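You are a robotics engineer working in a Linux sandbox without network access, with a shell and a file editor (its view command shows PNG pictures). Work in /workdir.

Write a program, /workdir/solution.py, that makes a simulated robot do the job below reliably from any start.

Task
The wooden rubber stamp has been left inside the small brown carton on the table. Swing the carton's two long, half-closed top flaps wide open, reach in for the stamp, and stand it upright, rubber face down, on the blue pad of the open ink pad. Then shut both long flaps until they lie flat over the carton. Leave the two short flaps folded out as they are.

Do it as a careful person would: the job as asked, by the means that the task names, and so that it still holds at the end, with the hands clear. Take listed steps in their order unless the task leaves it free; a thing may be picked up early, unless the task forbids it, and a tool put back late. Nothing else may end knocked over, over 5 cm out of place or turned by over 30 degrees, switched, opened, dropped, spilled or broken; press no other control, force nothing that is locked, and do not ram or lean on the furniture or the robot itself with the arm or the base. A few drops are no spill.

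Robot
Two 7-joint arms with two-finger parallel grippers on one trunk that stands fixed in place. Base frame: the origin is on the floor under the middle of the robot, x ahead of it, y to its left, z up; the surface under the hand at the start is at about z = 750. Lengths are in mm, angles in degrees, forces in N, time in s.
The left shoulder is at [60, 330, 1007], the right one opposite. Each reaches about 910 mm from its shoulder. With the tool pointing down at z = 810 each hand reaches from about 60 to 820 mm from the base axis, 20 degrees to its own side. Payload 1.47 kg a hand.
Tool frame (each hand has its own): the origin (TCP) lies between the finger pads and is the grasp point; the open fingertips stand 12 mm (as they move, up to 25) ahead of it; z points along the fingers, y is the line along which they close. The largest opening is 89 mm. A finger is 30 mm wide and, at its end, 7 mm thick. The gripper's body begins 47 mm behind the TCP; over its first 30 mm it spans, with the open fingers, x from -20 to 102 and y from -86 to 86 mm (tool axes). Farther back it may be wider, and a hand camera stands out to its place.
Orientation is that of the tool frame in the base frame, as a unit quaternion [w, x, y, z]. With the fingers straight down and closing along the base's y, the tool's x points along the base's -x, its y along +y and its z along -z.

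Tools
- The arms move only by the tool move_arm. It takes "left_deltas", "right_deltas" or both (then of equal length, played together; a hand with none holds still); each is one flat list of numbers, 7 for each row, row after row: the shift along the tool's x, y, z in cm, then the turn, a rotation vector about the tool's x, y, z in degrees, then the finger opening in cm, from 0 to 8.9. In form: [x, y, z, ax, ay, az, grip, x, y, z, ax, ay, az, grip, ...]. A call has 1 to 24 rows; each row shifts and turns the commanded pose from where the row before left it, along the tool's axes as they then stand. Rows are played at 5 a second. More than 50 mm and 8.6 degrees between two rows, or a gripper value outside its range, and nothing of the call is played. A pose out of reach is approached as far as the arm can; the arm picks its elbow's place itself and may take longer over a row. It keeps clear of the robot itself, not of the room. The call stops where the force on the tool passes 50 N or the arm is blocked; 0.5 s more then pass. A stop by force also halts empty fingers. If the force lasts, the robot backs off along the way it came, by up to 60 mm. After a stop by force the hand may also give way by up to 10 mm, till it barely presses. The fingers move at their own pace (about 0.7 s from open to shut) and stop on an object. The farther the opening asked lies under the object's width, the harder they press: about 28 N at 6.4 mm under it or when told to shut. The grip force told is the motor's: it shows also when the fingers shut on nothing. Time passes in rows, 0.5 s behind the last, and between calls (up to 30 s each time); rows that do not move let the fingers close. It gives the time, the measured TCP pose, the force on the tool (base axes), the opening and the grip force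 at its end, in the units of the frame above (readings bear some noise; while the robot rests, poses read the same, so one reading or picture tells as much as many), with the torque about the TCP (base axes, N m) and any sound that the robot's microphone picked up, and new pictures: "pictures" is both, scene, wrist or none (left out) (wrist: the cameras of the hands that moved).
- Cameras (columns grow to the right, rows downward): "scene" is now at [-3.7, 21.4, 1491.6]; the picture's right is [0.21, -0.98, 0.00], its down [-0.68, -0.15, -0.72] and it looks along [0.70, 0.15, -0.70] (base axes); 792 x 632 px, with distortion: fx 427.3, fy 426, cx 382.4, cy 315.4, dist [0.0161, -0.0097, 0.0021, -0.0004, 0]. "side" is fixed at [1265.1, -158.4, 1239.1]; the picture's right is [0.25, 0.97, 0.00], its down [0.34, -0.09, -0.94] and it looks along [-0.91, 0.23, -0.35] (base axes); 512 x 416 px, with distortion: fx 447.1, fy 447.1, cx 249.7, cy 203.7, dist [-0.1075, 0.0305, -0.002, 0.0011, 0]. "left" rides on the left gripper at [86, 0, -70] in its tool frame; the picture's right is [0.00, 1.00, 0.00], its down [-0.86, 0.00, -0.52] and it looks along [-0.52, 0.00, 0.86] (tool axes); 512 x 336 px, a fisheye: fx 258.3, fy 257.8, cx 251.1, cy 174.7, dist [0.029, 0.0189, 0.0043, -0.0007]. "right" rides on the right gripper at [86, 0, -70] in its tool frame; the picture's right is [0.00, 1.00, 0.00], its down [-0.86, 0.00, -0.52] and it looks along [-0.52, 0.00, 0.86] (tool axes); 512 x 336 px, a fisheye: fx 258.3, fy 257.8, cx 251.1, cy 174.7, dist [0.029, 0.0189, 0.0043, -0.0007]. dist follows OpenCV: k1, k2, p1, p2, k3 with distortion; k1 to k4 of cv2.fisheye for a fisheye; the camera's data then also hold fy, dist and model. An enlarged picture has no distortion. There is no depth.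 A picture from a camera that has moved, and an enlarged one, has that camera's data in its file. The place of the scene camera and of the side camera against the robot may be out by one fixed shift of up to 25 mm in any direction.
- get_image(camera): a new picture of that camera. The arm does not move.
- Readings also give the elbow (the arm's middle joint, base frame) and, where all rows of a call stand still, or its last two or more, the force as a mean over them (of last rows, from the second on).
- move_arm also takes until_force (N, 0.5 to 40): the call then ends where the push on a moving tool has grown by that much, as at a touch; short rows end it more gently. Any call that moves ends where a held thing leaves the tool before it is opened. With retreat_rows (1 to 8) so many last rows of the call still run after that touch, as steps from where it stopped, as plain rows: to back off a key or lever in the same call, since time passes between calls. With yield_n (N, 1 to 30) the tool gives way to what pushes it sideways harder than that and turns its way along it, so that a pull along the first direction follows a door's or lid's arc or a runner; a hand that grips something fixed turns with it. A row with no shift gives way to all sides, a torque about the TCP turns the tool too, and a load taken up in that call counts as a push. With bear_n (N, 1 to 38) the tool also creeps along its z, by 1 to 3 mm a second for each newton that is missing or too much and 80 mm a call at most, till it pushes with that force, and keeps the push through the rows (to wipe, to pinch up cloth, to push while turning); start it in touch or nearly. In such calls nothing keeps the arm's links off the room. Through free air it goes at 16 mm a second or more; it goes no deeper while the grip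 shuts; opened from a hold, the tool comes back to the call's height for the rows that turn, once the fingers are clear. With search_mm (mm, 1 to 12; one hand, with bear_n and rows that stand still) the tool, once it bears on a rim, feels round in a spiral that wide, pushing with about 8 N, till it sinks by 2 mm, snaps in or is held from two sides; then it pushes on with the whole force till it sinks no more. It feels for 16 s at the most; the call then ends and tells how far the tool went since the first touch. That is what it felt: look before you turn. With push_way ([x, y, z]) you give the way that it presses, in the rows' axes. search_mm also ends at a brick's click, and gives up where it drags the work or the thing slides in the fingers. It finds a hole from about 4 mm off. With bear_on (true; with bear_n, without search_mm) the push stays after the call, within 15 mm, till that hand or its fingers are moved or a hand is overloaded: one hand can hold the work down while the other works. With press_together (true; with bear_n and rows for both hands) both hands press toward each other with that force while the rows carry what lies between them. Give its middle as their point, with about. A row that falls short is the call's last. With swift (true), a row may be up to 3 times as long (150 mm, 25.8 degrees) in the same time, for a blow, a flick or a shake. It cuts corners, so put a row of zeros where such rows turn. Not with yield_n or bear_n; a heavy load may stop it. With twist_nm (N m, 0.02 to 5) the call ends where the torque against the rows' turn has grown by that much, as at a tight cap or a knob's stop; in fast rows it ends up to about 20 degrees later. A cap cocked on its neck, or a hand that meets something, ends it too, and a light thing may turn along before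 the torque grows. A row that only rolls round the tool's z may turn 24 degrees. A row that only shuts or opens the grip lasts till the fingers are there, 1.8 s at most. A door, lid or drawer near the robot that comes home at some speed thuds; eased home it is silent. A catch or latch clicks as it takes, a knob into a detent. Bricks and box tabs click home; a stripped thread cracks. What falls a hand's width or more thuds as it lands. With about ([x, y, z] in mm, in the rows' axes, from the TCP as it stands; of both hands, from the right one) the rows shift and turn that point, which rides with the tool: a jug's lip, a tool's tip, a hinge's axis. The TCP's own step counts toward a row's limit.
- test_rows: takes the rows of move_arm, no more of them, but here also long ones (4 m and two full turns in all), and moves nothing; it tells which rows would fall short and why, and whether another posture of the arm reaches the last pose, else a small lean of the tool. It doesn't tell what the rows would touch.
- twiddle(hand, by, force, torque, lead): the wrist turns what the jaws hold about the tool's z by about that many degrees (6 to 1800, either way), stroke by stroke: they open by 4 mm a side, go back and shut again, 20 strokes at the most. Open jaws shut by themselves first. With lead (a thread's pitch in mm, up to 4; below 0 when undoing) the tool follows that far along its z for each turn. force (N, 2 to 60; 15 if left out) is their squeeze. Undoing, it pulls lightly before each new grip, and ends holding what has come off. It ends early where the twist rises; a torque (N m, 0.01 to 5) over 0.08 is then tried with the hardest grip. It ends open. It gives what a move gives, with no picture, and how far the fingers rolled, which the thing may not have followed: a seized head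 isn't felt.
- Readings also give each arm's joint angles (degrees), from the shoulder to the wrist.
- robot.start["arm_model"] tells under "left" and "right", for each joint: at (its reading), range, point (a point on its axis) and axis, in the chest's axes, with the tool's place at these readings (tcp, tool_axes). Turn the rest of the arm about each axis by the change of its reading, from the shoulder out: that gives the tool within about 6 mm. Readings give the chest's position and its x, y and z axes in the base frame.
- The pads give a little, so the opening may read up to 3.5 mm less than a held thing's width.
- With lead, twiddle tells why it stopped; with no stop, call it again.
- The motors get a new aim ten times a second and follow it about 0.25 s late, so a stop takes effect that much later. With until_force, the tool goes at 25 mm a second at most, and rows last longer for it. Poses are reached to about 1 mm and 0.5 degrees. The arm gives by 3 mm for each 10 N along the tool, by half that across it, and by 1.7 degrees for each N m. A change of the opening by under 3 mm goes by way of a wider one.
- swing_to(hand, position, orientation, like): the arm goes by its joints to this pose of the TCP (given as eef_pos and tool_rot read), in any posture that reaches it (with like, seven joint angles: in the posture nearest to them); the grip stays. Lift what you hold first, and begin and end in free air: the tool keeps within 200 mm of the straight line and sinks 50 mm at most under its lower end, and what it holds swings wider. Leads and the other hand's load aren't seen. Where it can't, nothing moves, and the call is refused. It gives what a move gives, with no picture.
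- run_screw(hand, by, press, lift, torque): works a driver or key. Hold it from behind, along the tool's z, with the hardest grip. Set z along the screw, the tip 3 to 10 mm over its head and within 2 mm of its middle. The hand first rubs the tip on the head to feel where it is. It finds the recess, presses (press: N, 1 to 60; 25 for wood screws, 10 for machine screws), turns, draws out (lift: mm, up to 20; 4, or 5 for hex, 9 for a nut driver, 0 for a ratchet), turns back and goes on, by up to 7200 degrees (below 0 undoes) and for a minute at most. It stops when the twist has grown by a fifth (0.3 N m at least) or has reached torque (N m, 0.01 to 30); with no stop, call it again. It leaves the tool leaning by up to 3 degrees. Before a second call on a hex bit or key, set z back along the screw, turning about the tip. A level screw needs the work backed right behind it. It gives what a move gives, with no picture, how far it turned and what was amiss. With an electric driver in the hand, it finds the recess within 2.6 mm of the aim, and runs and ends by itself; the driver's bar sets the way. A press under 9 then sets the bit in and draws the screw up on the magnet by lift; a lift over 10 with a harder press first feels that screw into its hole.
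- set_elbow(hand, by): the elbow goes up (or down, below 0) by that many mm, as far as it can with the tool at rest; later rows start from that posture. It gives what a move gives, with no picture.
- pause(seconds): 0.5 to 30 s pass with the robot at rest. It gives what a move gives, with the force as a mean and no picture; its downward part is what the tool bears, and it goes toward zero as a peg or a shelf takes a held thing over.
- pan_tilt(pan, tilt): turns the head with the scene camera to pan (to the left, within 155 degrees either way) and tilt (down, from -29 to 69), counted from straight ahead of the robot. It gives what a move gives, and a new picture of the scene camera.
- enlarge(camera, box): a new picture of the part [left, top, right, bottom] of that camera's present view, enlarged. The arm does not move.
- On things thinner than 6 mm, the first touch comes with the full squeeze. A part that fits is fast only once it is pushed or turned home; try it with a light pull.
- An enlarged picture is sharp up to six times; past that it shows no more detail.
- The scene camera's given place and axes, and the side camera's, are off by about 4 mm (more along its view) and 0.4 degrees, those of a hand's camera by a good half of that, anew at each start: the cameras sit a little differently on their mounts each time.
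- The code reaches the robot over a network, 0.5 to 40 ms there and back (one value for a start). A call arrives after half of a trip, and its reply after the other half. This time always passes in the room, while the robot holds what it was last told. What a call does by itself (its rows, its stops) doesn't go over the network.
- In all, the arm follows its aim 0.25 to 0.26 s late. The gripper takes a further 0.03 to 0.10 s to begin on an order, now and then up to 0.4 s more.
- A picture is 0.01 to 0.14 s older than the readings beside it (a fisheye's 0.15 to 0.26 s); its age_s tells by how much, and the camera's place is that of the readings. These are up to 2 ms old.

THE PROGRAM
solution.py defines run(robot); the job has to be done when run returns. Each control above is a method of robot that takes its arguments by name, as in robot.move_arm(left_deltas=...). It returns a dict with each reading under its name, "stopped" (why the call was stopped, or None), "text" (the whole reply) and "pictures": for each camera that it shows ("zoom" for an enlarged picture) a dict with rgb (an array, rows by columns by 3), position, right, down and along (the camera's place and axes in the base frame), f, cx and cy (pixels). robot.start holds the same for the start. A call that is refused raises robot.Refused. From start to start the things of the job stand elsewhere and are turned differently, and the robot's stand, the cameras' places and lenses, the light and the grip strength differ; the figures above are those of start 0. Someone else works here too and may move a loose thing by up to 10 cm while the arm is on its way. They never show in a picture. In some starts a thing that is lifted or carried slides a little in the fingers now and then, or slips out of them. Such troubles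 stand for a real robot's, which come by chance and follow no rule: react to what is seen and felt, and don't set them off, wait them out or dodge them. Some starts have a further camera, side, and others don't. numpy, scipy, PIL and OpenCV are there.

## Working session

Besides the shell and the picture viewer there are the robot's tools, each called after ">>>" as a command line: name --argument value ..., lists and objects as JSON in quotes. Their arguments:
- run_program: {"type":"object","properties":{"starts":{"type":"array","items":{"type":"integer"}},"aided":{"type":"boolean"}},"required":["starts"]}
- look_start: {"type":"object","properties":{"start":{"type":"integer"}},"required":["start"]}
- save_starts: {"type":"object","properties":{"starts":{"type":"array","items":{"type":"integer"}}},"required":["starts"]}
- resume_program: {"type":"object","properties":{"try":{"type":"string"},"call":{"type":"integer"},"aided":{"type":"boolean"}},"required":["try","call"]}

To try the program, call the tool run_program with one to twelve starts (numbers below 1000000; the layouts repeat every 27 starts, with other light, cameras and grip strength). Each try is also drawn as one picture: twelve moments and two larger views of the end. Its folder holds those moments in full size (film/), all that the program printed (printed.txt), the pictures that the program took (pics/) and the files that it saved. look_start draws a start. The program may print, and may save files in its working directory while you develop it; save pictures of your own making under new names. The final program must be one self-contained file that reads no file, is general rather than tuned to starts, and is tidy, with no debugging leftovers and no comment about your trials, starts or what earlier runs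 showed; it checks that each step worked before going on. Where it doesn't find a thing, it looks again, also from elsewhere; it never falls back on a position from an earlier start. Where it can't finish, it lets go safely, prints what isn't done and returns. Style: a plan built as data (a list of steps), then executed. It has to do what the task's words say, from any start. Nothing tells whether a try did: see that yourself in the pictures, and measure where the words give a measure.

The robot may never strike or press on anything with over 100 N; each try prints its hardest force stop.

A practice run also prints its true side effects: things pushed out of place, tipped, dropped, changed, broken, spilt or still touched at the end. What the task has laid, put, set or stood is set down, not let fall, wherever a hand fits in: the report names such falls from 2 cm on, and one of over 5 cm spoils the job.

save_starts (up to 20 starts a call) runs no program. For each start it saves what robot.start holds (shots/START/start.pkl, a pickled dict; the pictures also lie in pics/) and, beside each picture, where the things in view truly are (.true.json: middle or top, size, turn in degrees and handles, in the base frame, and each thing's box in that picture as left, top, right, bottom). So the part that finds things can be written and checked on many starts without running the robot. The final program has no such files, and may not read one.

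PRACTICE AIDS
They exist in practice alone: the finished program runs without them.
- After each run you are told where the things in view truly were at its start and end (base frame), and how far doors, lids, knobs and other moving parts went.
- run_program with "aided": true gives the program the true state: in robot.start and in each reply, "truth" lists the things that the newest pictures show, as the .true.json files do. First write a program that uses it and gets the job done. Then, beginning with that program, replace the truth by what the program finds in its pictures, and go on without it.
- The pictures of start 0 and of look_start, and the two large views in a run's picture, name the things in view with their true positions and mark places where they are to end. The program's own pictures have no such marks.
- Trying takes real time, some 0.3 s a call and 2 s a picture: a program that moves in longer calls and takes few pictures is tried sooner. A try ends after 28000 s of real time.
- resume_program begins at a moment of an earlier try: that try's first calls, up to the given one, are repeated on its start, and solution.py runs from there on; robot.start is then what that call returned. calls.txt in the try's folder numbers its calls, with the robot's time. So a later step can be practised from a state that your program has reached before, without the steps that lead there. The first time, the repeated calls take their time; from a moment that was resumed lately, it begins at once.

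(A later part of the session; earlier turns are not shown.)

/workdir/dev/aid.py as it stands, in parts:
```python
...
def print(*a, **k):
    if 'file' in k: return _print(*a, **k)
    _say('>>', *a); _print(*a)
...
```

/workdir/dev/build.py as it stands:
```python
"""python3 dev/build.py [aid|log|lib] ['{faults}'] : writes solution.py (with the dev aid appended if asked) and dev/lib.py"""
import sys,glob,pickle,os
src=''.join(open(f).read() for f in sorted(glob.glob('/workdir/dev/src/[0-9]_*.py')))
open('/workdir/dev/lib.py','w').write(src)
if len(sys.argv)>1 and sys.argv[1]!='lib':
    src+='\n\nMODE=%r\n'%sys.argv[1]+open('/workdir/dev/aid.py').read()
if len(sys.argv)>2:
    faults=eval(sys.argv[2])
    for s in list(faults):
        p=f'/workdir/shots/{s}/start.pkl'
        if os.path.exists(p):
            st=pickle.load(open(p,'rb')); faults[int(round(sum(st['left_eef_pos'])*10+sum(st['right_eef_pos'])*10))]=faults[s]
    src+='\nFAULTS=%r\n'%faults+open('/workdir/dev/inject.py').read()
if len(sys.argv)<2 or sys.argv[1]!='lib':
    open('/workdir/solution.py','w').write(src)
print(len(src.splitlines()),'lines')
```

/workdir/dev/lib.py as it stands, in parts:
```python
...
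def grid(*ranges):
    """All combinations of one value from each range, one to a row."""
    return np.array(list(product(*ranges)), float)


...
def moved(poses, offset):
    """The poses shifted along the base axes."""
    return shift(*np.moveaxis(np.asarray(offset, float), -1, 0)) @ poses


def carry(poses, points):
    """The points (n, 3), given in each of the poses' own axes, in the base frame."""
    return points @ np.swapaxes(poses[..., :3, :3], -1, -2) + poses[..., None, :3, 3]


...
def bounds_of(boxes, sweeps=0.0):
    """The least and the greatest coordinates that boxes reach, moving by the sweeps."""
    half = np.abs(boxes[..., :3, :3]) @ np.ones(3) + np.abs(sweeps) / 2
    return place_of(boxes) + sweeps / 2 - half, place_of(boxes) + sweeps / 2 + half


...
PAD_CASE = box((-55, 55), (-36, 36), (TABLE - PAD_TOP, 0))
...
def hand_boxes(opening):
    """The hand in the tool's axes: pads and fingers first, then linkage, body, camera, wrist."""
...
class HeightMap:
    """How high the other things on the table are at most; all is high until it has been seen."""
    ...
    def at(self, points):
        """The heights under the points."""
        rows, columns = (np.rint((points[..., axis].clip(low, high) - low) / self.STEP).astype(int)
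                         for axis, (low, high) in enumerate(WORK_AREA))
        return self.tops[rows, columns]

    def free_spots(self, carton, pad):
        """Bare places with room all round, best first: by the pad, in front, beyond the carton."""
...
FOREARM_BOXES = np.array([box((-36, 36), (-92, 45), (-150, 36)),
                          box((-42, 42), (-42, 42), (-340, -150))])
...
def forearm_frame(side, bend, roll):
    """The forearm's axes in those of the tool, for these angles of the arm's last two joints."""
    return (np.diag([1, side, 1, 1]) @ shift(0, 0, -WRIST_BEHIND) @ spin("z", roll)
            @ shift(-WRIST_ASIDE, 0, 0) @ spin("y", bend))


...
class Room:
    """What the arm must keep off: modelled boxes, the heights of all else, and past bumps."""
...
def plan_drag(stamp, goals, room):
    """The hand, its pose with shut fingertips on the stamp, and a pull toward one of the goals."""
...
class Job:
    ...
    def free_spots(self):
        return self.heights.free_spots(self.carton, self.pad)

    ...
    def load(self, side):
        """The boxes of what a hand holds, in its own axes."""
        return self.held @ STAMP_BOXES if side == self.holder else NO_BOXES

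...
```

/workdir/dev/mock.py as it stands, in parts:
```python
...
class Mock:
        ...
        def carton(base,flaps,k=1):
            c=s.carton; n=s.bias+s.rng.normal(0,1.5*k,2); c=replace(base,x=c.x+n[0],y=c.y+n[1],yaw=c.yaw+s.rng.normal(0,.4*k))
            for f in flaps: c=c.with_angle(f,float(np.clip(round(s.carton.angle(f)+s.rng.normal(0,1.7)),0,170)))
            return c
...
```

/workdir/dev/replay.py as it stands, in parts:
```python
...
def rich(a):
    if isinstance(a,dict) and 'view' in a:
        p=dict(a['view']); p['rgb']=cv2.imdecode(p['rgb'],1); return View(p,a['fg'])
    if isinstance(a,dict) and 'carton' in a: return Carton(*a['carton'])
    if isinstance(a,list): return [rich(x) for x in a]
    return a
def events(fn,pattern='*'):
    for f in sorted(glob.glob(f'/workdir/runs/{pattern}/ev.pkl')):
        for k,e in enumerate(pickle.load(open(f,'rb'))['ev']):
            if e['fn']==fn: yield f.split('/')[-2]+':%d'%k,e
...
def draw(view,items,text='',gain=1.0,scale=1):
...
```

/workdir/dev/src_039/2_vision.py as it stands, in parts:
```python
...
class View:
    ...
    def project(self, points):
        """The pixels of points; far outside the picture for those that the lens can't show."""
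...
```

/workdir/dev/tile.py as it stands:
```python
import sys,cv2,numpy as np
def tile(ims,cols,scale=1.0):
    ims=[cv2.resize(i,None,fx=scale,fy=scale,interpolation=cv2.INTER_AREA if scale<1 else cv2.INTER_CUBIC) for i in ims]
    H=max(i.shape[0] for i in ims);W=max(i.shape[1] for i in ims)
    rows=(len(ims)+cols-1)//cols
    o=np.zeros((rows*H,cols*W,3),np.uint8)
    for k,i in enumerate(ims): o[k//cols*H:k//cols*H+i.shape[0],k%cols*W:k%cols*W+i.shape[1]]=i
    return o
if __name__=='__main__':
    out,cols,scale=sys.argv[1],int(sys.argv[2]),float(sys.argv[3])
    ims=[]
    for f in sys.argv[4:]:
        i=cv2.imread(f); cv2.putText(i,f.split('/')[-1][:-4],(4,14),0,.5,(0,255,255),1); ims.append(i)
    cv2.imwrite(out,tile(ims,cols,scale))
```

```bash
cd /workdir; cat runs/042_start36/printed.txt | cut -c1-160; grep -n "^  231 " runs/042_start36/log.txt | cut -c1-40; sed -n '196,274p' runs/042_start36/log.txt | cut -c1-140
```

```text
stand the stamp on the ink pad: stopped in row 2 (left hand): the held thing left the tool; the commanded pose is now the measured one
stand the stamp on the ink pad: the ink pad isn't seen where it was
stand the stamp on the ink pad: stopped in row 11 (left hand): the held thing left the tool; the commanded pose is now the measured one
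stand the stamp on the ink pad: stopped in row 1 (left hand): the held thing left the tool; the commanded pose is now the measured one
stand the stamp on the ink pad: stopped in row 5 (left hand): the force on the tool changed by as much as was asked; the commanded pose now lies on the row's li
stand the stamp on the ink pad: stopped in row 5 (left hand): the force on the tool changed by as much as was asked; the commanded pose now lies on the row's li
stand the stamp on the ink pad: stopped in row 5 (left hand): the force on the tool changed by as much as was asked; the commanded pose now lies on the row's li
stand the stamp on the ink pad: stopped in row 5 (left hand): the force on the tool changed by as much as was asked; the commanded pose now lies on the row's li
stand the stamp on the ink pad: stopped in row 5 (left hand): the force on the tool changed by as much as was asked; the commanded pose now lies on the row's li
stand the stamp on the ink pad: stopped in row 5 (left hand): the force on the tool changed by as much as was asked; the commanded pose now lies on the row's li
Not done: stand the stamp on the ink pad; shut both long flaps; leave the stamp standing on the ink pad.
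180:  231 421s move_ l [512 476 835] h62
  250 466s move_ l [545 481 796] h32 t13 w48.7 g0 F2.8 J [ -4  26 -10 112 -10  50  12] e1244 stopped in row 5 (left hand): the force on the 
  251 469s move_ l [602 421 874] h31 t13 w48.7 g0 F0.5 J [ 0 27 -7 96 -8 66 15] e1246 
>> stand the stamp on the ink pad: stopped in row 5 (left hand): the force on the tool changed by as much as was asked; the commanded pose n
  253 471s move_ l [507 485 963] h0 t19 w48.7 g0 F0.6 J [ -9 -10 -12 135   8  38 -26] e1304 
  254 472s move_ l [508 485 963] h0 t19 w88.2 g0 F0.7 J [ -9 -10 -12 135   8  38 -26] e1304 
  find_stamp 50 err [-1.7 -1.2  1.9] [-1.8  1.4  3.3] q0.44 1.5s
  fit_pad 51 err None  0.1s
  257 477s move_ l [699 133 949] h0 t30 w88.2 g0 F1.5 J [ 16  22   3 102 -23  28  36] e1261 
  fit_pad 52 err [-1.5 -0.5  0. ] [0.  0.  0.1]  0.1s
  260 497s move_ l [605 425 874] h33 t13 w88.2 g0 F0.8 J [ -3  28  -4  94 -10  67  18] e1239 
  261 499s move_ l [605 424 874] h33 t13 w48.4 g0 F0.4 J [ -3  28  -4  94 -10  67  18] e1242 
  track_stamp 53 err [-2.7 -1.6  1.9] [-3.1  1.4  2.8]  0.2s
  263 504s move_ l [561 465 806] h33 t13 w48.4 g0 F0.7 J [ -6  27  -5 108 -11  54  15] e1243 
  track_stamp 54 err [-2.2 -2.1  1.9] [-1.3  1.4  3.4]  0.2s
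  265 507s move_ l [543 480 796] h33 t14 w48.4 g0 F0.8 J [ -7  26  -6 112 -12  51  14] e1246 stopped in row 5 (left hand): the force on the 
  MOVED rubber stamp [511.0, 489.0, 772.0] [512.0, 484.0, 772.0] -137.0 111 since 264
  266 509s move_ l [605 423 874] h33 t13 w48.4 g0 F0.5 J [-2 28 -4 94 -9 67 18] e1241 
>> stand the stamp on the ink pad: stopped in row 5 (left hand): the force on the tool changed by as much as was asked; the commanded pose n
  268 512s move_ l [505 486 964] h0 t19 w48.4 g0 F1.3 J [-12 -11  -9 135   8  38 -27] e1303 
  269 513s move_ l [505 486 964] h0 t19 w88.5 g0 F0.7 J [-12 -11  -9 135   8  38 -27] e1303 
  find_stamp 55 err [-3.3  0.3  1.1] [ 1.7  0.6 -5. ] q0.41 1.7s
  fit_pad 56 err None  0.1s
  272 518s move_ l [702 133 949] h0 t31 w88.5 g0 F0.9 J [ 13  22   6 102 -25  28  37] e1258 
  fit_pad 57 err [-1.9 -1.2  0. ] [0.  0.  0.1]  0.1s
  275 538s move_ l [608 424 874] h36 t14 w88.5 g0 F0.8 J [ -5  29  -1  92 -10  69  21] e1237 
  276 540s move_ l [608 424 874] h36 t14 w48.3 g0 F0.7 J [ -5  29  -1  92 -10  69  21] e1237 
  track_stamp 58 err [-3.7  0.3  1.1] [ 0.1  0.6 -5.6]  0.2s
  278 546s move_ l [563 463 807] h35 t13 w48.3 g0 F1.1 J [ -8  28  -3 107 -11  55  18] e1243 
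  track_stamp 59 err [-3.7 -1.   1.1] [ 1.4  0.6 -5.1]  0.2s
  280 548s move_ l [542 478 796] h37 t13 w48.3 g0 F0.9 J [ -9  26  -4 112 -12  52  18] e1248 stopped in row 5 (left hand): the force on the 
  MOVED rubber stamp [512.0, 484.0, 772.0] [507.0, 487.0, 774.0] -103.0 114 since 279
  281 551s move_ l [608 423 874] h36 t13 w48.3 g0 F0.7 J [ -4  29  -2  92 -10  69  20] e1238 
  MOVED rubber stamp [507.0, 487.0, 774.0] [514.0, 478.0, 772.0] -138.0 111 since 280
>> stand the stamp on the ink pad: stopped in row 5 (left hand): the force on the tool changed by as much as was asked; the commanded pose n
  283 553s move_ l [507 481 964] h0 t19 w48.3 g0 F0.9 J [-14 -11  -6 136   9  37 -27] e1307 
  284 554s move_ l [508 481 964] h0 t19 w88.4 g0 F1.3 J [-14 -11  -6 135   9  38 -27] e1301 
  find_stamp 60 err [-3.1 -0.1  1.8] [ 0.7  1.4 -2.3] q0.41 1.4s
  fit_pad 61 err None  0.1s
  287 559s move_ l [700 132 950] h0 t30 w88.4 g0 F0.5 J [ 11  22   8 102 -26  28  38] e1257 
  fit_pad 62 err [-1.5 -0.4  0. ] [0.  0.  0.1]  0.1s
  289 569s move_ l [700 132 950] h0 t31 w0.0 g18 F0.8 J [ 12  22   8 102 -27  28  39] e1258 
  291 572s move_ l [501 475 987] h0 t20 w0.0 g18 F1.7 J [-17  14   2  94  -5  91 -14] e1277 
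  292 575s move_ l [501 473 931] h0 t20 w0.0 g16 F2.3 J [-17  16   2 100  -6  83 -14] e1272 stopped in row 5 (left hand): the force on the t
  293 577s move_ l [ 500  472 1080] h0 t20 w0.0 g18 F1.5 J [-16  15   2  78  -6 107 -15] e1277 
>> stand the stamp on the ink pad: stopped in row 5 (left hand): the force on the tool changed by as much as was asked; the commanded pose n
  295 580s move_ l [509 475 964] h0 t19 w0.0 g18 F1.2 J [-18 -11  -2 135  10  38 -27] e1304 
  296 581s move_ l [510 475 964] h0 t19 w88.4 g0 F0.7 J [-18 -11  -2 135  10  38 -27] e1304 
  find_stamp 63 err [-2.9 -0.2  1.8] [ 0.5  1.4 -2.4] q0.41 1.5s
  fit_pad 64 err None  0.1s
  299 586s move_ l [701 132 949] h0 t30 w88.4 g0 F1.4 J [  8  23  12 102 -28  29  39] e1260 
  fit_pad 65 err [-1.5 -0.4  0. ] [0.  0.  0.1]  0.1s
  301 595s move_ l [701 132 949] h0 t30 w0.3 g15 F0.8 J [  8  23  11 102 -29  29  40] e1257 
  303 598s move_ l [501 474 985] h0 t20 w0.3 g15 F1.1 J [-21  14   6  94  -6  91 -14] e1277 
  304 602s move_ l [502 474 931] h0 t20 w0.3 g16 F1.9 J [-20  16   6 100  -6  83 -13] e1273 stopped in row 5 (left hand): the force on the t
  305 603s move_ l [ 501  472 1080] h0 t19 w0.3 g15 F0.7 J [-19  15   5  78  -6 107 -15] e1274 
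>> stand the stamp on the ink pad: stopped in row 5 (left hand): the force on the tool changed by as much as was asked; the commanded pose n
  307 606s move_ l [509 476 965] h0 t18 w0.3 g15 F1.2 J [-22 -11   2 135  10  38 -27] e1303 
  308 607s move_ l [509 476 965] h0 t18 w88.9 g0 F0.6 J [-22 -11   2 135  10  38 -27] e1303 
  find_stamp 66 err [-3.2 -0.4  1.8] [ 0.5  1.4 -2.4] q0.42 1.4s
  fit_pad 67 err None  0.1s
  311 612s move_ l [700 133 950] h0 t31 w88.9 g0 F0.5 J [  6  23  14 102 -31  29  41] e1256 
  fit_pad 68 err [-1.4 -0.2  0. ] [0.  0.  0.1]  0.1s
  313 623s move_ l [700 133 950] h0 t31 w0.1 g18 F1.1 J [  6  23  14 102 -31  29  41] e1256 
  315 626s move_ l [502 472 987] h0 t20 w0.1 g18 F0.9 J [-23  15   9  94  -7  91 -13] e1276 
  316 629s move_ l [501 473 930] h0 t20 w0.1 g16 F2.2 J [-26  17  13 100  -8  83 -12] e1269 stopped in row 5 (left hand): the force on the t
  317 631s move_ l [ 500  473 1080] h0 t20 w0.1 g18 F0.9 J [-25  15  12  78  -8 107 -14] e1272 
>> stand the stamp on the ink pad: stopped in row 5 (left hand): the force on the tool changed by as much as was asked; the commanded pose n
  319 633s move_ l [509 475 964] h0 t19 w0.1 g18 F1.2 J [-28 -11   8 135  12  38 -28] e1304 
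  320 635s move_ l [509 475 964] h0 t19 w88.8 g0 F0.9 J [-28 -11   8 135  12  38 -28] e1304 
  find_stamp 69 err [-3.2 -0.4  1.8] [ 0.5  1.4 -2.4] q0.42 1.8s
  fit_pad 70 err None  0.1s
  323 640s move_ l [703 131 950] h0 t31 w88.8 g0 F0.5 J [  0  24  21 101 -36  31  44] e1255 
  fit_pad 71 err [-1.7 -0.9  0. ] [0.  0.  0.1]  0.2s
== let go of the stamp
== take the hands clear
  325 641s move_ l [ 701  131 1050] h0 t31 w88.8 g0 F0.5 J [ -2  19  25  92 -27  43  36] e1271 
  326 642s move_ r [ 524 -197 1096] h2 t32 w88.8 g0 F0.8 J [ -1 -24  15 131  11  39  11] e1295 
>> Not done: stand the stamp on the ink pad; shut both long flaps; leave the stamp standing on the ink pad.
END 642.2 [600.  -40.    0.   67.3  70.1] {'name': 'rubber stamp', 'centre': [514.0, 478.0, 772.0], 'size': [62.0, 32.0, 72.0], 'yaw': -138.
```

```bash
cd /workdir; ls runs/042_start36 runs/042_start36/film | head -40; cat dev/replay.py | head -60
```

```text
runs/042_start36:
calls.txt
ev.pkl
film
film.png
log.txt
pics
printed.txt
solution.py

runs/042_start36/film:
00_0s.png
01_29s.png
02_47s.png
03_74s.png
04_114s.png
05_163s.png
06_207s.png
07_266s.png
08_334s.png
09_418s.png
10_536s.png
11_642s.png
import sys,pickle,glob,time
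sys.path.insert(0,'/workdir/dev')
import lib
from lib import *
from tile import tile
np.set_printoptions(precision=1,suppress=True,linewidth=200)
def rich(a):
    if isinstance(a,dict) and 'view' in a:
        p=dict(a['view']); p['rgb']=cv2.imdecode(p['rgb'],1); return View(p,a['fg'])
    if isinstance(a,dict) and 'carton' in a: return Carton(*a['carton'])
    if isinstance(a,list): return [rich(x) for x in a]
    return a
def events(fn,pattern='*'):
    for f in sorted(glob.glob(f'/workdir/runs/{pattern}/ev.pkl')):
        for k,e in enumerate(pickle.load(open(f,'rb'))['ev']):
            if e['fn']==fn: yield f.split('/')[-2]+':%d'%k,e
def event(tag):
    r,k=tag.split(':'); return pickle.load(open(f'/workdir/runs/{r}/ev.pkl','rb'))['ev'][int(k)]
def perr(r,t):
    return min((difference(t,r@spin('z',a)) for a in (0,180)),key=lambda e:np.linalg.norm(e[1]))
def draw(view,items,text='',gain=1.0,scale=1):
    im=(view.picture['rgb'][...,::-1]*gain).clip(0,255).astype(np.uint8).copy()
    im[view.unhidden==0]=(im[view.unhidden==0]*0.7+(60,0,0)).astype(np.uint8)
    im=cv2.resize(im,None,fx=scale,fy=scale,interpolation=cv2.INTER_CUBIC)
    for model,values,col,screens in items:
        p=view.project(model.strokes(values,view.eye))[::2][model.visible(view,values,screens)]
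        for u in (p+.5)*scale-.5: cv2.circle(im,tuple(int(x) for x in u.round()),1,col,-1)
    cv2.putText(im,text,(4,14),0,.5,(0,255,255),1); return im
```

```bash
cd /workdir; export OMP_NUM_THREADS=1 OPENBLAS_NUM_THREADS=1; python3 dev/build.py lib; cat > dev/t_36.py <<'E'
from replay import *
d=pickle.load(open('/workdir/runs/042_start36/ev.pkl','rb'))
hm=HeightMap(); hm.tops=d['tops']; hm.bare=d['bare']
e=d['ev'][66]
for k,v in e['raw'].items(): print(k,{a:b for a,b in v.items() if a in('centre','top','size','yaw','tilt')})
xs=np.arange(400,720,20); ys=np.arange(380,640,20)
print('    ',*['%4d'%y for y in ys])
for x in xs: print(x,*['%4d'%(hm.at(np.array([x,y,0.]))-750) for y in ys])
stamp=e['result']; carton=[rich(x['result']) for x in d['ev'] if x['fn']=='fit_carton' and x['result']][-1]; pad=d['ev'][68]['result']
room=Room(np.concatenate([carton.boxes,[pad@PAD_CASE]]),hm)
spots=hm.free_spots(carton,pad); print(spots)
side,touch,pull=plan_drag(stamp,spots,room); print(side,touch,pull)
t=moved(touch,(0,0,931-touch[2,3]))
for b in t@hand_boxes(0): print(*bounds_of(b))
print(t@forearm_frame(side,83,-13)@FOREARM_BOXES[0])
E
cd dev && python3 t_36.py; cd ..; python3 dev/build.py; python3 -c "
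from PIL import Image
im=Image.open('/workdir/runs/042_start36/film/11_642s.png'); print(im.size)"
```

```text
1906 lines
small carton front flap {'centre': [599.0, -117.0, 922.0]}
small carton back flap {'centre': [600.0, 35.0, 921.0]}
rubber stamp {'centre': [514.0, 478.0, 772.0], 'size': [62.0, 32.0, 72.0], 'yaw': -138.0, 'tilt': 111}
ink padT {'top': [742.0, 135.0, 764.0], 'size': [96.0, 58.0], 'yaw': 62.0}
small carton left flap {'centre': [435.0, -39.0, 880.0]}
wire nippers {'centre': [370.0, 285.0, 754.0], 'size': [128.0, 25.0, 9.0], 'yaw': -94.0, 'tilt': 0}
blue nipper grip {'centre': [404.0, 280.0, 754.0]}
small carton {'centre': [599.0, -40.0, 815.0], 'size': [250.0, 180.0, 130.0], 'yaw': 0.0, 'tilt': 0}
wire offcut {'centre': [338.0, 345.0, 754.0], 'size': [8.0, 18.0, 8.0], 'yaw': -80.0, 'tilt': 0}
notebook {'centre': [400.0, 484.0, 844.0], 'size': [104.0, 150.0, 7.0], 'yaw': -86.0, 'tilt': 1}
top blue notebook cover {'centre': [404.0, 514.0, 912.0]}
small carton right flap {'centre': [764.0, -40.0, 880.0]}
red nipper grip {'centre': [654.0, -339.0, 754.0]}
ink pad {'centre': [710.0, 152.0, 758.0], 'size': [110.0, 144.0, 16.0], 'yaw': 62.0, 'tilt': 0}
top pink notebook cover {'centre': [675.0, -439.0, 783.0]}
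duster {'centre': [768.0, 403.0, 754.0]}
kitchen scale tare button {'centre': [874.0, -355.0, 769.0]}
scrap tub {'centre': [1040.0, 100.0, 779.0], 'size': [100.0, 98.0, 59.0], 'yaw': -90.0, 'tilt': 0}
paper sheet {'centre': [1000.0, 430.0, 750.0]}
top purple notebook cover {'centre': [674.0, 625.0, 951.0]}
punched paper block {'centre': [676.0, -590.0, 806.0], 'size': [100.0, 7.0, 150.0], 'yaw': -91.0, 'tilt': 90}
      380  400  420  440  460  480  500  520  540  560  580  600  620
400    0  220  220  220  220  220  220  220  220  220  220  220  160
420    0  220  220  220  220  220  220  220  220  220  200  180  130
440    0    0  220  220  220  220  220  220  220  220  180  150  130
460    0    0  220  220  220  220  220  220  220  200  180  150   60
480    0    0    0    0    0    0    0    0    0    0    0    0    0
500    0    0    0    0    0    0    0    0    0    0    0    0    0
520    0    0    0    0    0    0    0    0    0    0    0    0    0
540    0    0    0    0    0    0    0    0    0    0    0    0    0
560    0    0    0    0    0    0    0    0    0    0    0    0    0
580    0    0    0    0    0    0    0    0    0    0    0    0    0
600    0    0    0    0    0    0    0    0    0  220  220  220  220
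620    0    0    0    0    0    0    0    0    0  220  220  220  220
640    0    0    0    0    0    0    0    0    0  220  220  220  220
660    0    0    0    0    0    0    0    0    0  220  220  220  220
680    0    0    0    0    0    0    0    0    0  220  220  220  220
700   80   60   50    0    0    0    0    0    0  220  220  220  220
[array([560., 270.]), array([540., 270.]), array([ 520., -350.])]
1 [[  0.9   0.   -0.3 500.6]
 [  0.   -1.   -0.  472.9]
 [ -0.3   0.   -0.9 836.8]
 [  0.    0.    0.    1. ]] [ 11.5 -69.    0. ]
[477.  465.9 902. ] [521.1 472.9 951.5]
[477.  472.9 902. ] [521.1 479.9 951.5]
[485.1 458.9 913.1] [516.4 466.9 949.8]
[485.1 478.9 913.1] [516.4 486.9 949.8]
[493.2 438.9 942.2] [534.3 472.9 992.2]
[493.2 472.9 942.2] [534.3 506.9 992.2]
[503.2 420.9 956. ] [ 540.6  472.9 1023. ]
[503.2 472.9 956. ] [ 540.6  524.9 1023. ]
[495.  419.9 964.9] [ 557.8  525.9 1018.7]
[493.  419.9 997.5] [ 592.   525.9 1094.7]
[ 475.1  458.9 1019.3] [ 511.   486.9 1064.2]
[558.9 465.9 984.6] [ 624.9  479.9 1042.9]
[590.8 457.9 955.1] [ 639.4  487.9 1001.3]
[ 510.2  424.9 1064.9] [ 646.6  520.9 1224.6]
[[  16.2   14.5   80.6  461.1]
 [   1.   -66.7   20.8  466. ]
 [  32.1   -5.3  -41.4 1215.6]
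 [   0.     0.     0.     1. ]]
1906 lines
(640, 400)
```

View /workdir/runs/042_start36/film/11_642s.png

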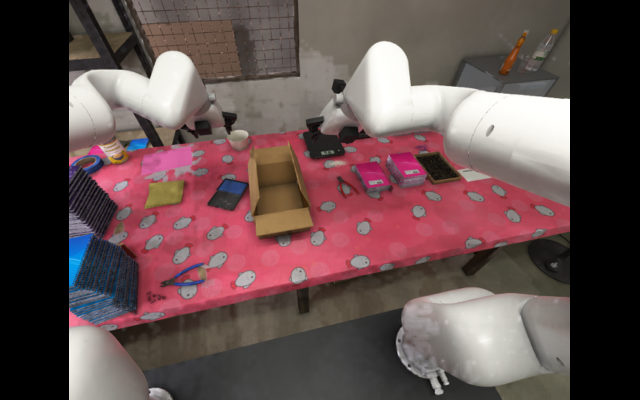

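```bash
cd /workdir; export OMP_NUM_THREADS=1 OPENBLAS_NUM_THREADS=1; grep -n "fit_pad" runs/042_start36/log.txt | head -20 | cut -c1-80; sed -n '/^def fit_pad/,/^def [a-z_]*(/p' dev/src/2_vision.py | head -50; cat dev/tile.py; cat > dev/t_36.py <<'E'
from replay import *
ims=[]
for tag,e in events('fit_pad','042_start36'):
    if e['result'] is None and len(ims)<6:
        v,p=rich(e['args']); im=draw(v,[],tag+' n%d'%e['n'])
        for u in v.project(carry(p,grid((-50,50),(-31,31),[0]))): cv2.circle(im,tuple(int(x) for x in u),4,(0,255,0),-1)
        ims.append(cv2.resize(im,(400,300)))
cv2.imwrite('t.png',np.vstack([np.hstack(ims[:3]),np.hstack(ims[3:6])]))
E
cd dev && python3 t_36.py
```

```text
8:  fit_pad 1 err [-1.4 -1.6  0. ] [0. 0. 0.]  0.1s
55:  fit_pad 12 err [-2.4  0.9  0. ] [0. 0. 0.]  0.2s
76:  fit_pad 17 err None  0.2s
78:  fit_pad 18 err [-1.7 -1.1  0. ] [0.  0.  0.1]  0.1s
104:  fit_pad 24 err None  0.1s
106:  fit_pad 25 err [-2.3 -1.8  0. ] [ 0.   0.  -0.4]  0.1s
119:  fit_pad 29 err None  0.2s
125:  fit_pad 30 err None  0.2s
127:  fit_pad 31 err None  0.1s
132:  fit_pad 32 err None  0.1s
134:  fit_pad 33 err None  0.1s
139:  fit_pad 34 err None  0.2s
141:  fit_pad 35 err None  0.1s
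152:  fit_pad 37 err None  0.1s
154:  fit_pad 38 err [-1.4 -1.4  0. ] [0.  0.  0.1]  0.1s
171:  fit_pad 42 err None  0.1s
173:  fit_pad 43 err [-1.6 -1.   0. ] [ 0.   0.  -0.4]  0.1s
188:  fit_pad 46 err None  0.1s
190:  fit_pad 47 err [-2.5 -1.7  0. ] [ 0.   0.  -0.4]  0.1s
202:  fit_pad 51 err None  0.1s
def fit_pad(view, pad):
    """The exact pose of the ink pad where it is thought to be, or None if it isn't seen there."""
    def score(trials):
        return model.likeness(view, trials) - ((trials / leeway) ** 2).sum(-1) / 50

    model, leeway = PadModel(pad), np.array([6.0, 6.0, 8.0])
    values = climb(score, np.zeros(3), (2, 2, 3))
    values = model.refine([view], values, (1, 1, 1.5), (1.5, 0.8), leeway=leeway)
    return model.pose(values) if model.likeness(view, values) > 0.65 else None


def handle_radius(height):
import sys,cv2,numpy as np
def tile(ims,cols,scale=1.0):
    ims=[cv2.resize(i,None,fx=scale,fy=scale,interpolation=cv2.INTER_AREA if scale<1 else cv2.INTER_CUBIC) for i in ims]
    H=max(i.shape[0] for i in ims);W=max(i.shape[1] for i in ims)
    rows=(len(ims)+cols-1)//cols
    o=np.zeros((rows*H,cols*W,3),np.uint8)
    for k,i in enumerate(ims): o[k//cols*H:k//cols*H+i.shape[0],k%cols*W:k%cols*W+i.shape[1]]=i
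    return o
if __name__=='__main__':
    out,cols,scale=sys.argv[1],int(sys.argv[2]),float(sys.argv[3])
    ims=[]
    for f in sys.argv[4:]:
        i=cv2.imread(f); cv2.putText(i,f.split('/')[-1][:-4],(4,14),0,.5,(0,255,255),1); ims.append(i)
    cv2.imwrite(out,tile(ims,cols,scale))
```

View /workdir/dev/t.png

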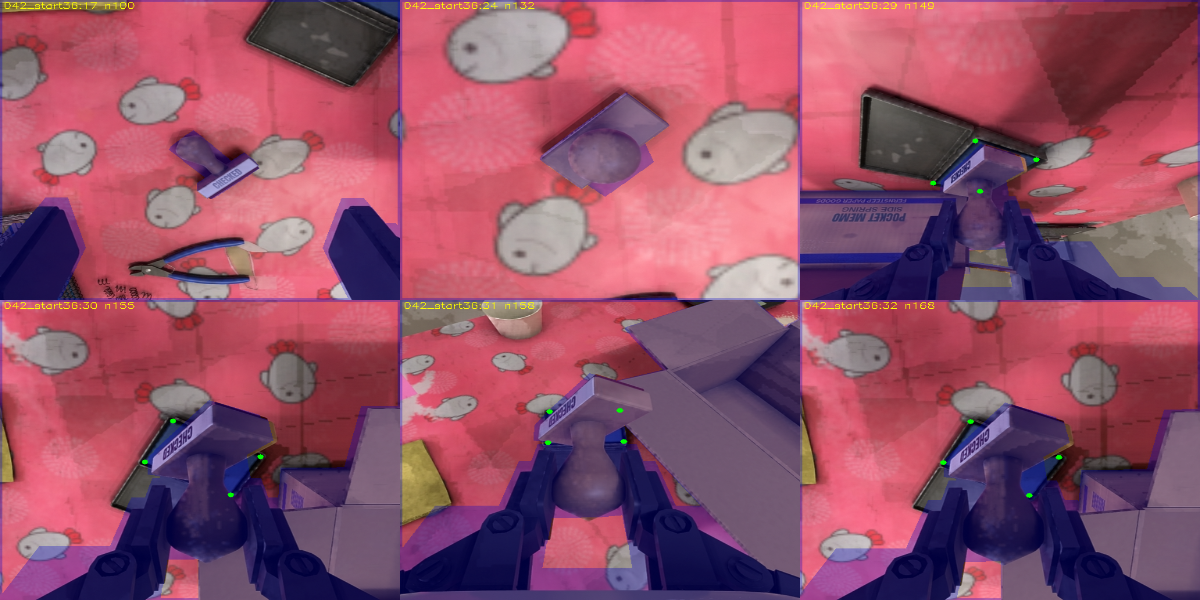

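```bash
cd /workdir; cat runs/03[3-9]_*/printed.txt | cut -c1-90 | sort | uniq -c | sort -rn | head -20; grep -n -B8 -A3 "fell short of its aim" runs/042_start43/log.txt | cut -c1-150;  grep -n -B6 -A8 "no room there" runs/042_start269638/log.txt | cut -c1-150; cat dev/ed.py; cat dev/build.py; cat dev/inject.py
```

```text
     42 Done.
      7 stand the stamp on the ink pad: there was nothing to bear on
      6 stand the stamp on the ink pad: injected drop
      5 stand the stamp on the ink pad: the stamp isn't seen where it was
      5 stand the stamp on the ink pad: the stamp isn't seen
      4 stand the stamp on the ink pad: the stamp has slipped out
      3 stand the stamp on the ink pad: stopped in row 4 (right hand): the force on the tool chang
      2 Not done: stand the stamp on the ink pad; shut both long flaps; leave the stamp standing o
      1 stand the stamp on the ink pad: the ink pad isn't seen where it was
      1 stand the stamp on the ink pad: stopped in row 8 (left hand): the held thing left the tool
      1 stand the stamp on the ink pad: stopped in row 18 (right hand): the held thing left the to
      1 stand the stamp on the ink pad: stopped in row 1 (right hand): the held thing left the too
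      1 stand the stamp on the ink pad: no hand has room to get at the stamp
65-  track_stamp 15 err [-2.7  0.7  0. ] [0.  0.  0.3]  0.3s
66-  90 142s move_ l [585 255 811] h44 t49 w47.5 g0 F1.2 J [ 17  22   5 126 -85  46 136] e1258  knob[0.6 2.5 7.8] ax[ 76.  -1. -65.] tilt 0
67-  91 144s move_ l [585 255 811] h44 t49 w29.9 g28 F0.8 J [ 17  22   5 126 -85  46 136] e1258  knob[ 1.3 -0.3  7.2] ax[ 76.  -8. -64.] tilt 2
68-  92 146s move_ l [583 258 960] h44 t50 w29.9 g28 F1.3 J [ 15   2   6 127 -67  50 112] e1295  knob[ 1.3 -0.3  7.6] ax[ 76.  -7. -64.] tilt 2
69-  94 151s move_ l [594 223 947] h-27 t49 w29.9 g28 F0.2 J [ -81   43   84  132 -102   12   54] e1217  knob[0.5 0.3 7.8] ax[ 77.  -1. -64.] tilt 2
70-  95 152s set_e l [595 224 946] h-27 t50 w29.9 g28 F0.6 J [ -67   23   67  124 -125   -8   90] e1269  knob[ 1.1 -0.6  8. ] ax[ 78.  -7. -62.] tilt 
71-  96 155s move_ l [601 193 935] h-98 t49 w29.9 g27 F0.4 J [  -8   73   18   24 -148  -93   80] e1045  knob[1.5 0.1 7.5] ax[ 76.  -1. -65.] tilt 1
72-  97 156s move_ l [601 193 934] h-98 t49 w29.9 g28 F1.3 J [  -8   73   18   24 -148  -92   80] e1045  knob[1.8 0.1 7.2] ax[ 76.  -1. -65.] tilt 1
73:>> stand the stamp on the ink pad: the hand fell short of its aim
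74-  99 157s move_ l [601 191 919] h-98 t49 w29.9 g28 F0.7 J [  -7   74   18   24 -148  -92   78] e1037  knob[0.9 0.2 7.6] ax[ 76.  -1. -65.] tilt 2
75-  100 163s move_ l [595 132 850] h-98 t50 w29.9 g28 F1.0 J [  -5   70   15   44 -143  -77   70] e1058  knob[1.9 0.1 7.8] ax[ 77.  -0. -64.] tilt 2
76-  fit_held_stamp 16 err [-2.4  0.1  1.1] [ 1.6 -2.5 -0.3]  0.6s
66-  90 147s move_ l [585 246 809] h46 t60 w30.1 g28 F0.9 J [ 19  26   9 124 -90  60 145] e1246  knob[1.1 0.  8.2] ax[ 87.  -0. -50.] tilt 0
67-  91 149s move_ l [587 247 959] h46 t60 w30.1 g28 F0.5 J [ 18   7  10 125 -77  60 124] e1293  knob[1.2 0.5 7.8] ax[ 87.  -0. -50.] tilt 0
68-  93 154s move_ l [605 218 977] h-30 t60 w30.1 g28 F1.3 J [ -80   51   86  128 -122    8   67] e1190  knob[0.7 0.1 7.8] ax[ 87.   1. -49.] tilt 1
69-  94 156s set_e l [605 217 977] h-30 t60 w30.1 g28 F1.3 J [ -75   35   83  120 -164   -3  123] e1244  knob[ 0.6 -0.2  7.7] ax[ 86.  -4. -52.] tilt 
70-  95 160s move_ l [620 187 977] h-108 t60 w30.1 g28 F1.1 J [-49  90 102  79 -34  86 -75] e1017  knob[0.5 0.1 7.8] ax[ 87.  -0. -50.] tilt 0
71-  96 162s set_e l [621 187 978] h-108 t59 w30.1 g28 F0.9 J [ -26   40   29   78   38   88 -116] e1199  knob[ 0.9 -0.4  8.3] ax[ 87.  -0. -50.] tilt
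72:>> stand the stamp on the ink pad: the left forearm has no room there
73-  98 164s move_ l [621 185 916] h-108 t60 w30.1 g28 F1.5 J [ -25   45   29   81   36   83 -121] e1185  knob[ 1.1 -0.3  8.1] ax[ 87.  -1. -50.] tilt
74-  99 169s move_ l [603 129 848] h-108 t60 w30.1 g27 F0.9 J [ -21   48   30   89   38   72 -125] e1169  knob[0.9 0.4 8.5] ax[ 87.   0. -50.] tilt 0
75-  fit_held_stamp 16 err [-0.1  3.   0.6] [-1.7 -1.1 -0. ]  0.7s
76-  fit_pad 17 err [-0.1  0.9  0. ] [0.  0.  0.8]  0.1s
77-  101 173s move_ l [587  83 840] h-108 t62 w30.1 g28 F1.4 J [ -20   47   32   94   42   66 -127] e1173  knob[ 0.8 -0.1  7.9] ax[ 86.  -0. -51.] til
78-  102 175s move_ l [588  82 824] h-108 t62 w30.1 g27 F0.9 J [ -19   49   32   93   41   65 -128] e1168 stopped in row 7 (left hand): the force on t
79-  103 176s move_ l [588  82 824] h-108 t62 w51.8 g0 F1.3 J [ -19   49   32   93   41   65 -128] e1168  knob[ 0.5 -1.   8.7] ax[ 88.  -2. -47.] tilt
80-  104 179s move_ l [622 187 919] h-108 t59 w51.8 g0 F0.3 J [ -26   45   30   81   35   83 -120] e1180 
def edit(p,pairs):
    p='/workdir/dev/src/'+p if '/' not in p else p
    s=open(p).read()
    for a,b in pairs:
        if isinstance(a,tuple):
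            i=s.index(a[0]); j=s.index(a[1],i) if a[1] else len(s)
            s=s[:i]+b+s[j:]
        else:
            assert s.count(a)==1,(s.count(a),a)
            s=s.replace(a,b)
    open(p,'w').write(s)
"""python3 dev/build.py [aid|log|lib] ['{faults}'] : writes solution.py (with the dev aid appended if asked) and dev/lib.py"""
import sys,glob,pickle,os
src=''.join(open(f).read() for f in sorted(glob.glob('/workdir/dev/src/[0-9]_*.py')))
open('/workdir/dev/lib.py','w').write(src)
if len(sys.argv)>1 and sys.argv[1]!='lib':
    src+='\n\nMODE=%r\n'%sys.argv[1]+open('/workdir/dev/aid.py').read()
if len(sys.argv)>2:
    faults=eval(sys.argv[2])
    for s in list(faults):
        p=f'/workdir/shots/{s}/start.pkl'
        if os.path.exists(p):
            st=pickle.load(open(p,'rb')); faults[int(round(sum(st['left_eef_pos'])*10+sum(st['right_eef_pos'])*10))]=faults[s]
    src+='\nFAULTS=%r\n'%faults+open('/workdir/dev/inject.py').read()
if len(sys.argv)<2 or sys.argv[1]!='lib':
    open('/workdir/solution.py','w').write(src)
print(len(src.splitlines()),'lines')
# ---- fault injection (dev only): FAULTS maps a start number to a list of faults
import os, re
_START = int(re.findall(r'start(\d+)', os.getcwd())[-1]) if re.search(r'start\d+', os.getcwd()) else None
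_F = {}
_init = Job.__init__
def _job_init(self, robot):
    _init(self, robot)
    key = int(round(sum(robot.start['left_eef_pos']) * 10 + sum(robot.start['right_eef_pos']) * 10))
    _F.update(FAULTS.get(_START) or FAULTS.get(key) or {}); _say('FAULTS', _START, key, _F)
Job.__init__ = _job_init
_travel = Arms.travel
def _drop(self, side, turn):
    if turn: self.follow({side: [self.pose(side) @ spin('y', turn)]})
    self.grip(side, 60); self.grip(side, 0); _say('INJECT drop at', _desc(self.pose(side)))
    raise Snag('injected drop')
def travel(self, side, target, room, load=NO_BOXES, then=()):
    if len(load) and _F.get('drop'):
        share, turn = _F['drop'].pop(0)
        path = self._crossing(side, target, room, np.concatenate([hand_boxes(31), load]))
        poses = subdivide(path[:2], 10, 4)
        self.follow({side: [path[0], poses[int(share * (len(poses) - 1))]]})
        _drop(self, side, turn)
    return _travel(self, side, target, room, load, then)
Arms.travel = travel
_survey, _pick, _swing = survey, pick_stamp, swing_flaps
_take = Route.take
def take(self, stamp):
    if _F.get('refuse') and stamp[2, 2] < 0.9:
        _F['refuse'] -= 1; _say('INJECT refuse'); return None
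    return _take(self, stamp)
Route.take = take
_drag = plan_drag
def plan_drag(stamp, goal, room):
    r = _drag(stamp, goal, room); _say('  drag', r[0], _desc(r[1]), r[2]); return r
def pick_stamp(job, side, tool, way):
    if _F.get('stamp'):
        d = _F.pop('stamp'); job.stamp = moved(job.stamp, d); tool = moved(tool, d); way = moved(way, d); job.last_places = [middle_of(job.stamp)]; _say('INJECT stamp')
    if _F.get('pad'):
        dx, dy, a = _F.pop('pad'); job.pad = moved(job.pad, (dx, dy, 0)) @ spin('z', a); _say('INJECT pad')
    _pick(job, side, tool, way)
def swing_flaps(job, flaps, goal):
    if _F.get('carton') and _F['carton'][0] == goal:
        _, dx, dy, a = _F.pop('carton'); c = job.carton; job.carton = replace(c, x=c.x + dx, y=c.y + dy, yaw=c.yaw + a); _say('INJECT carton')
    _swing(job, flaps, goal)
```

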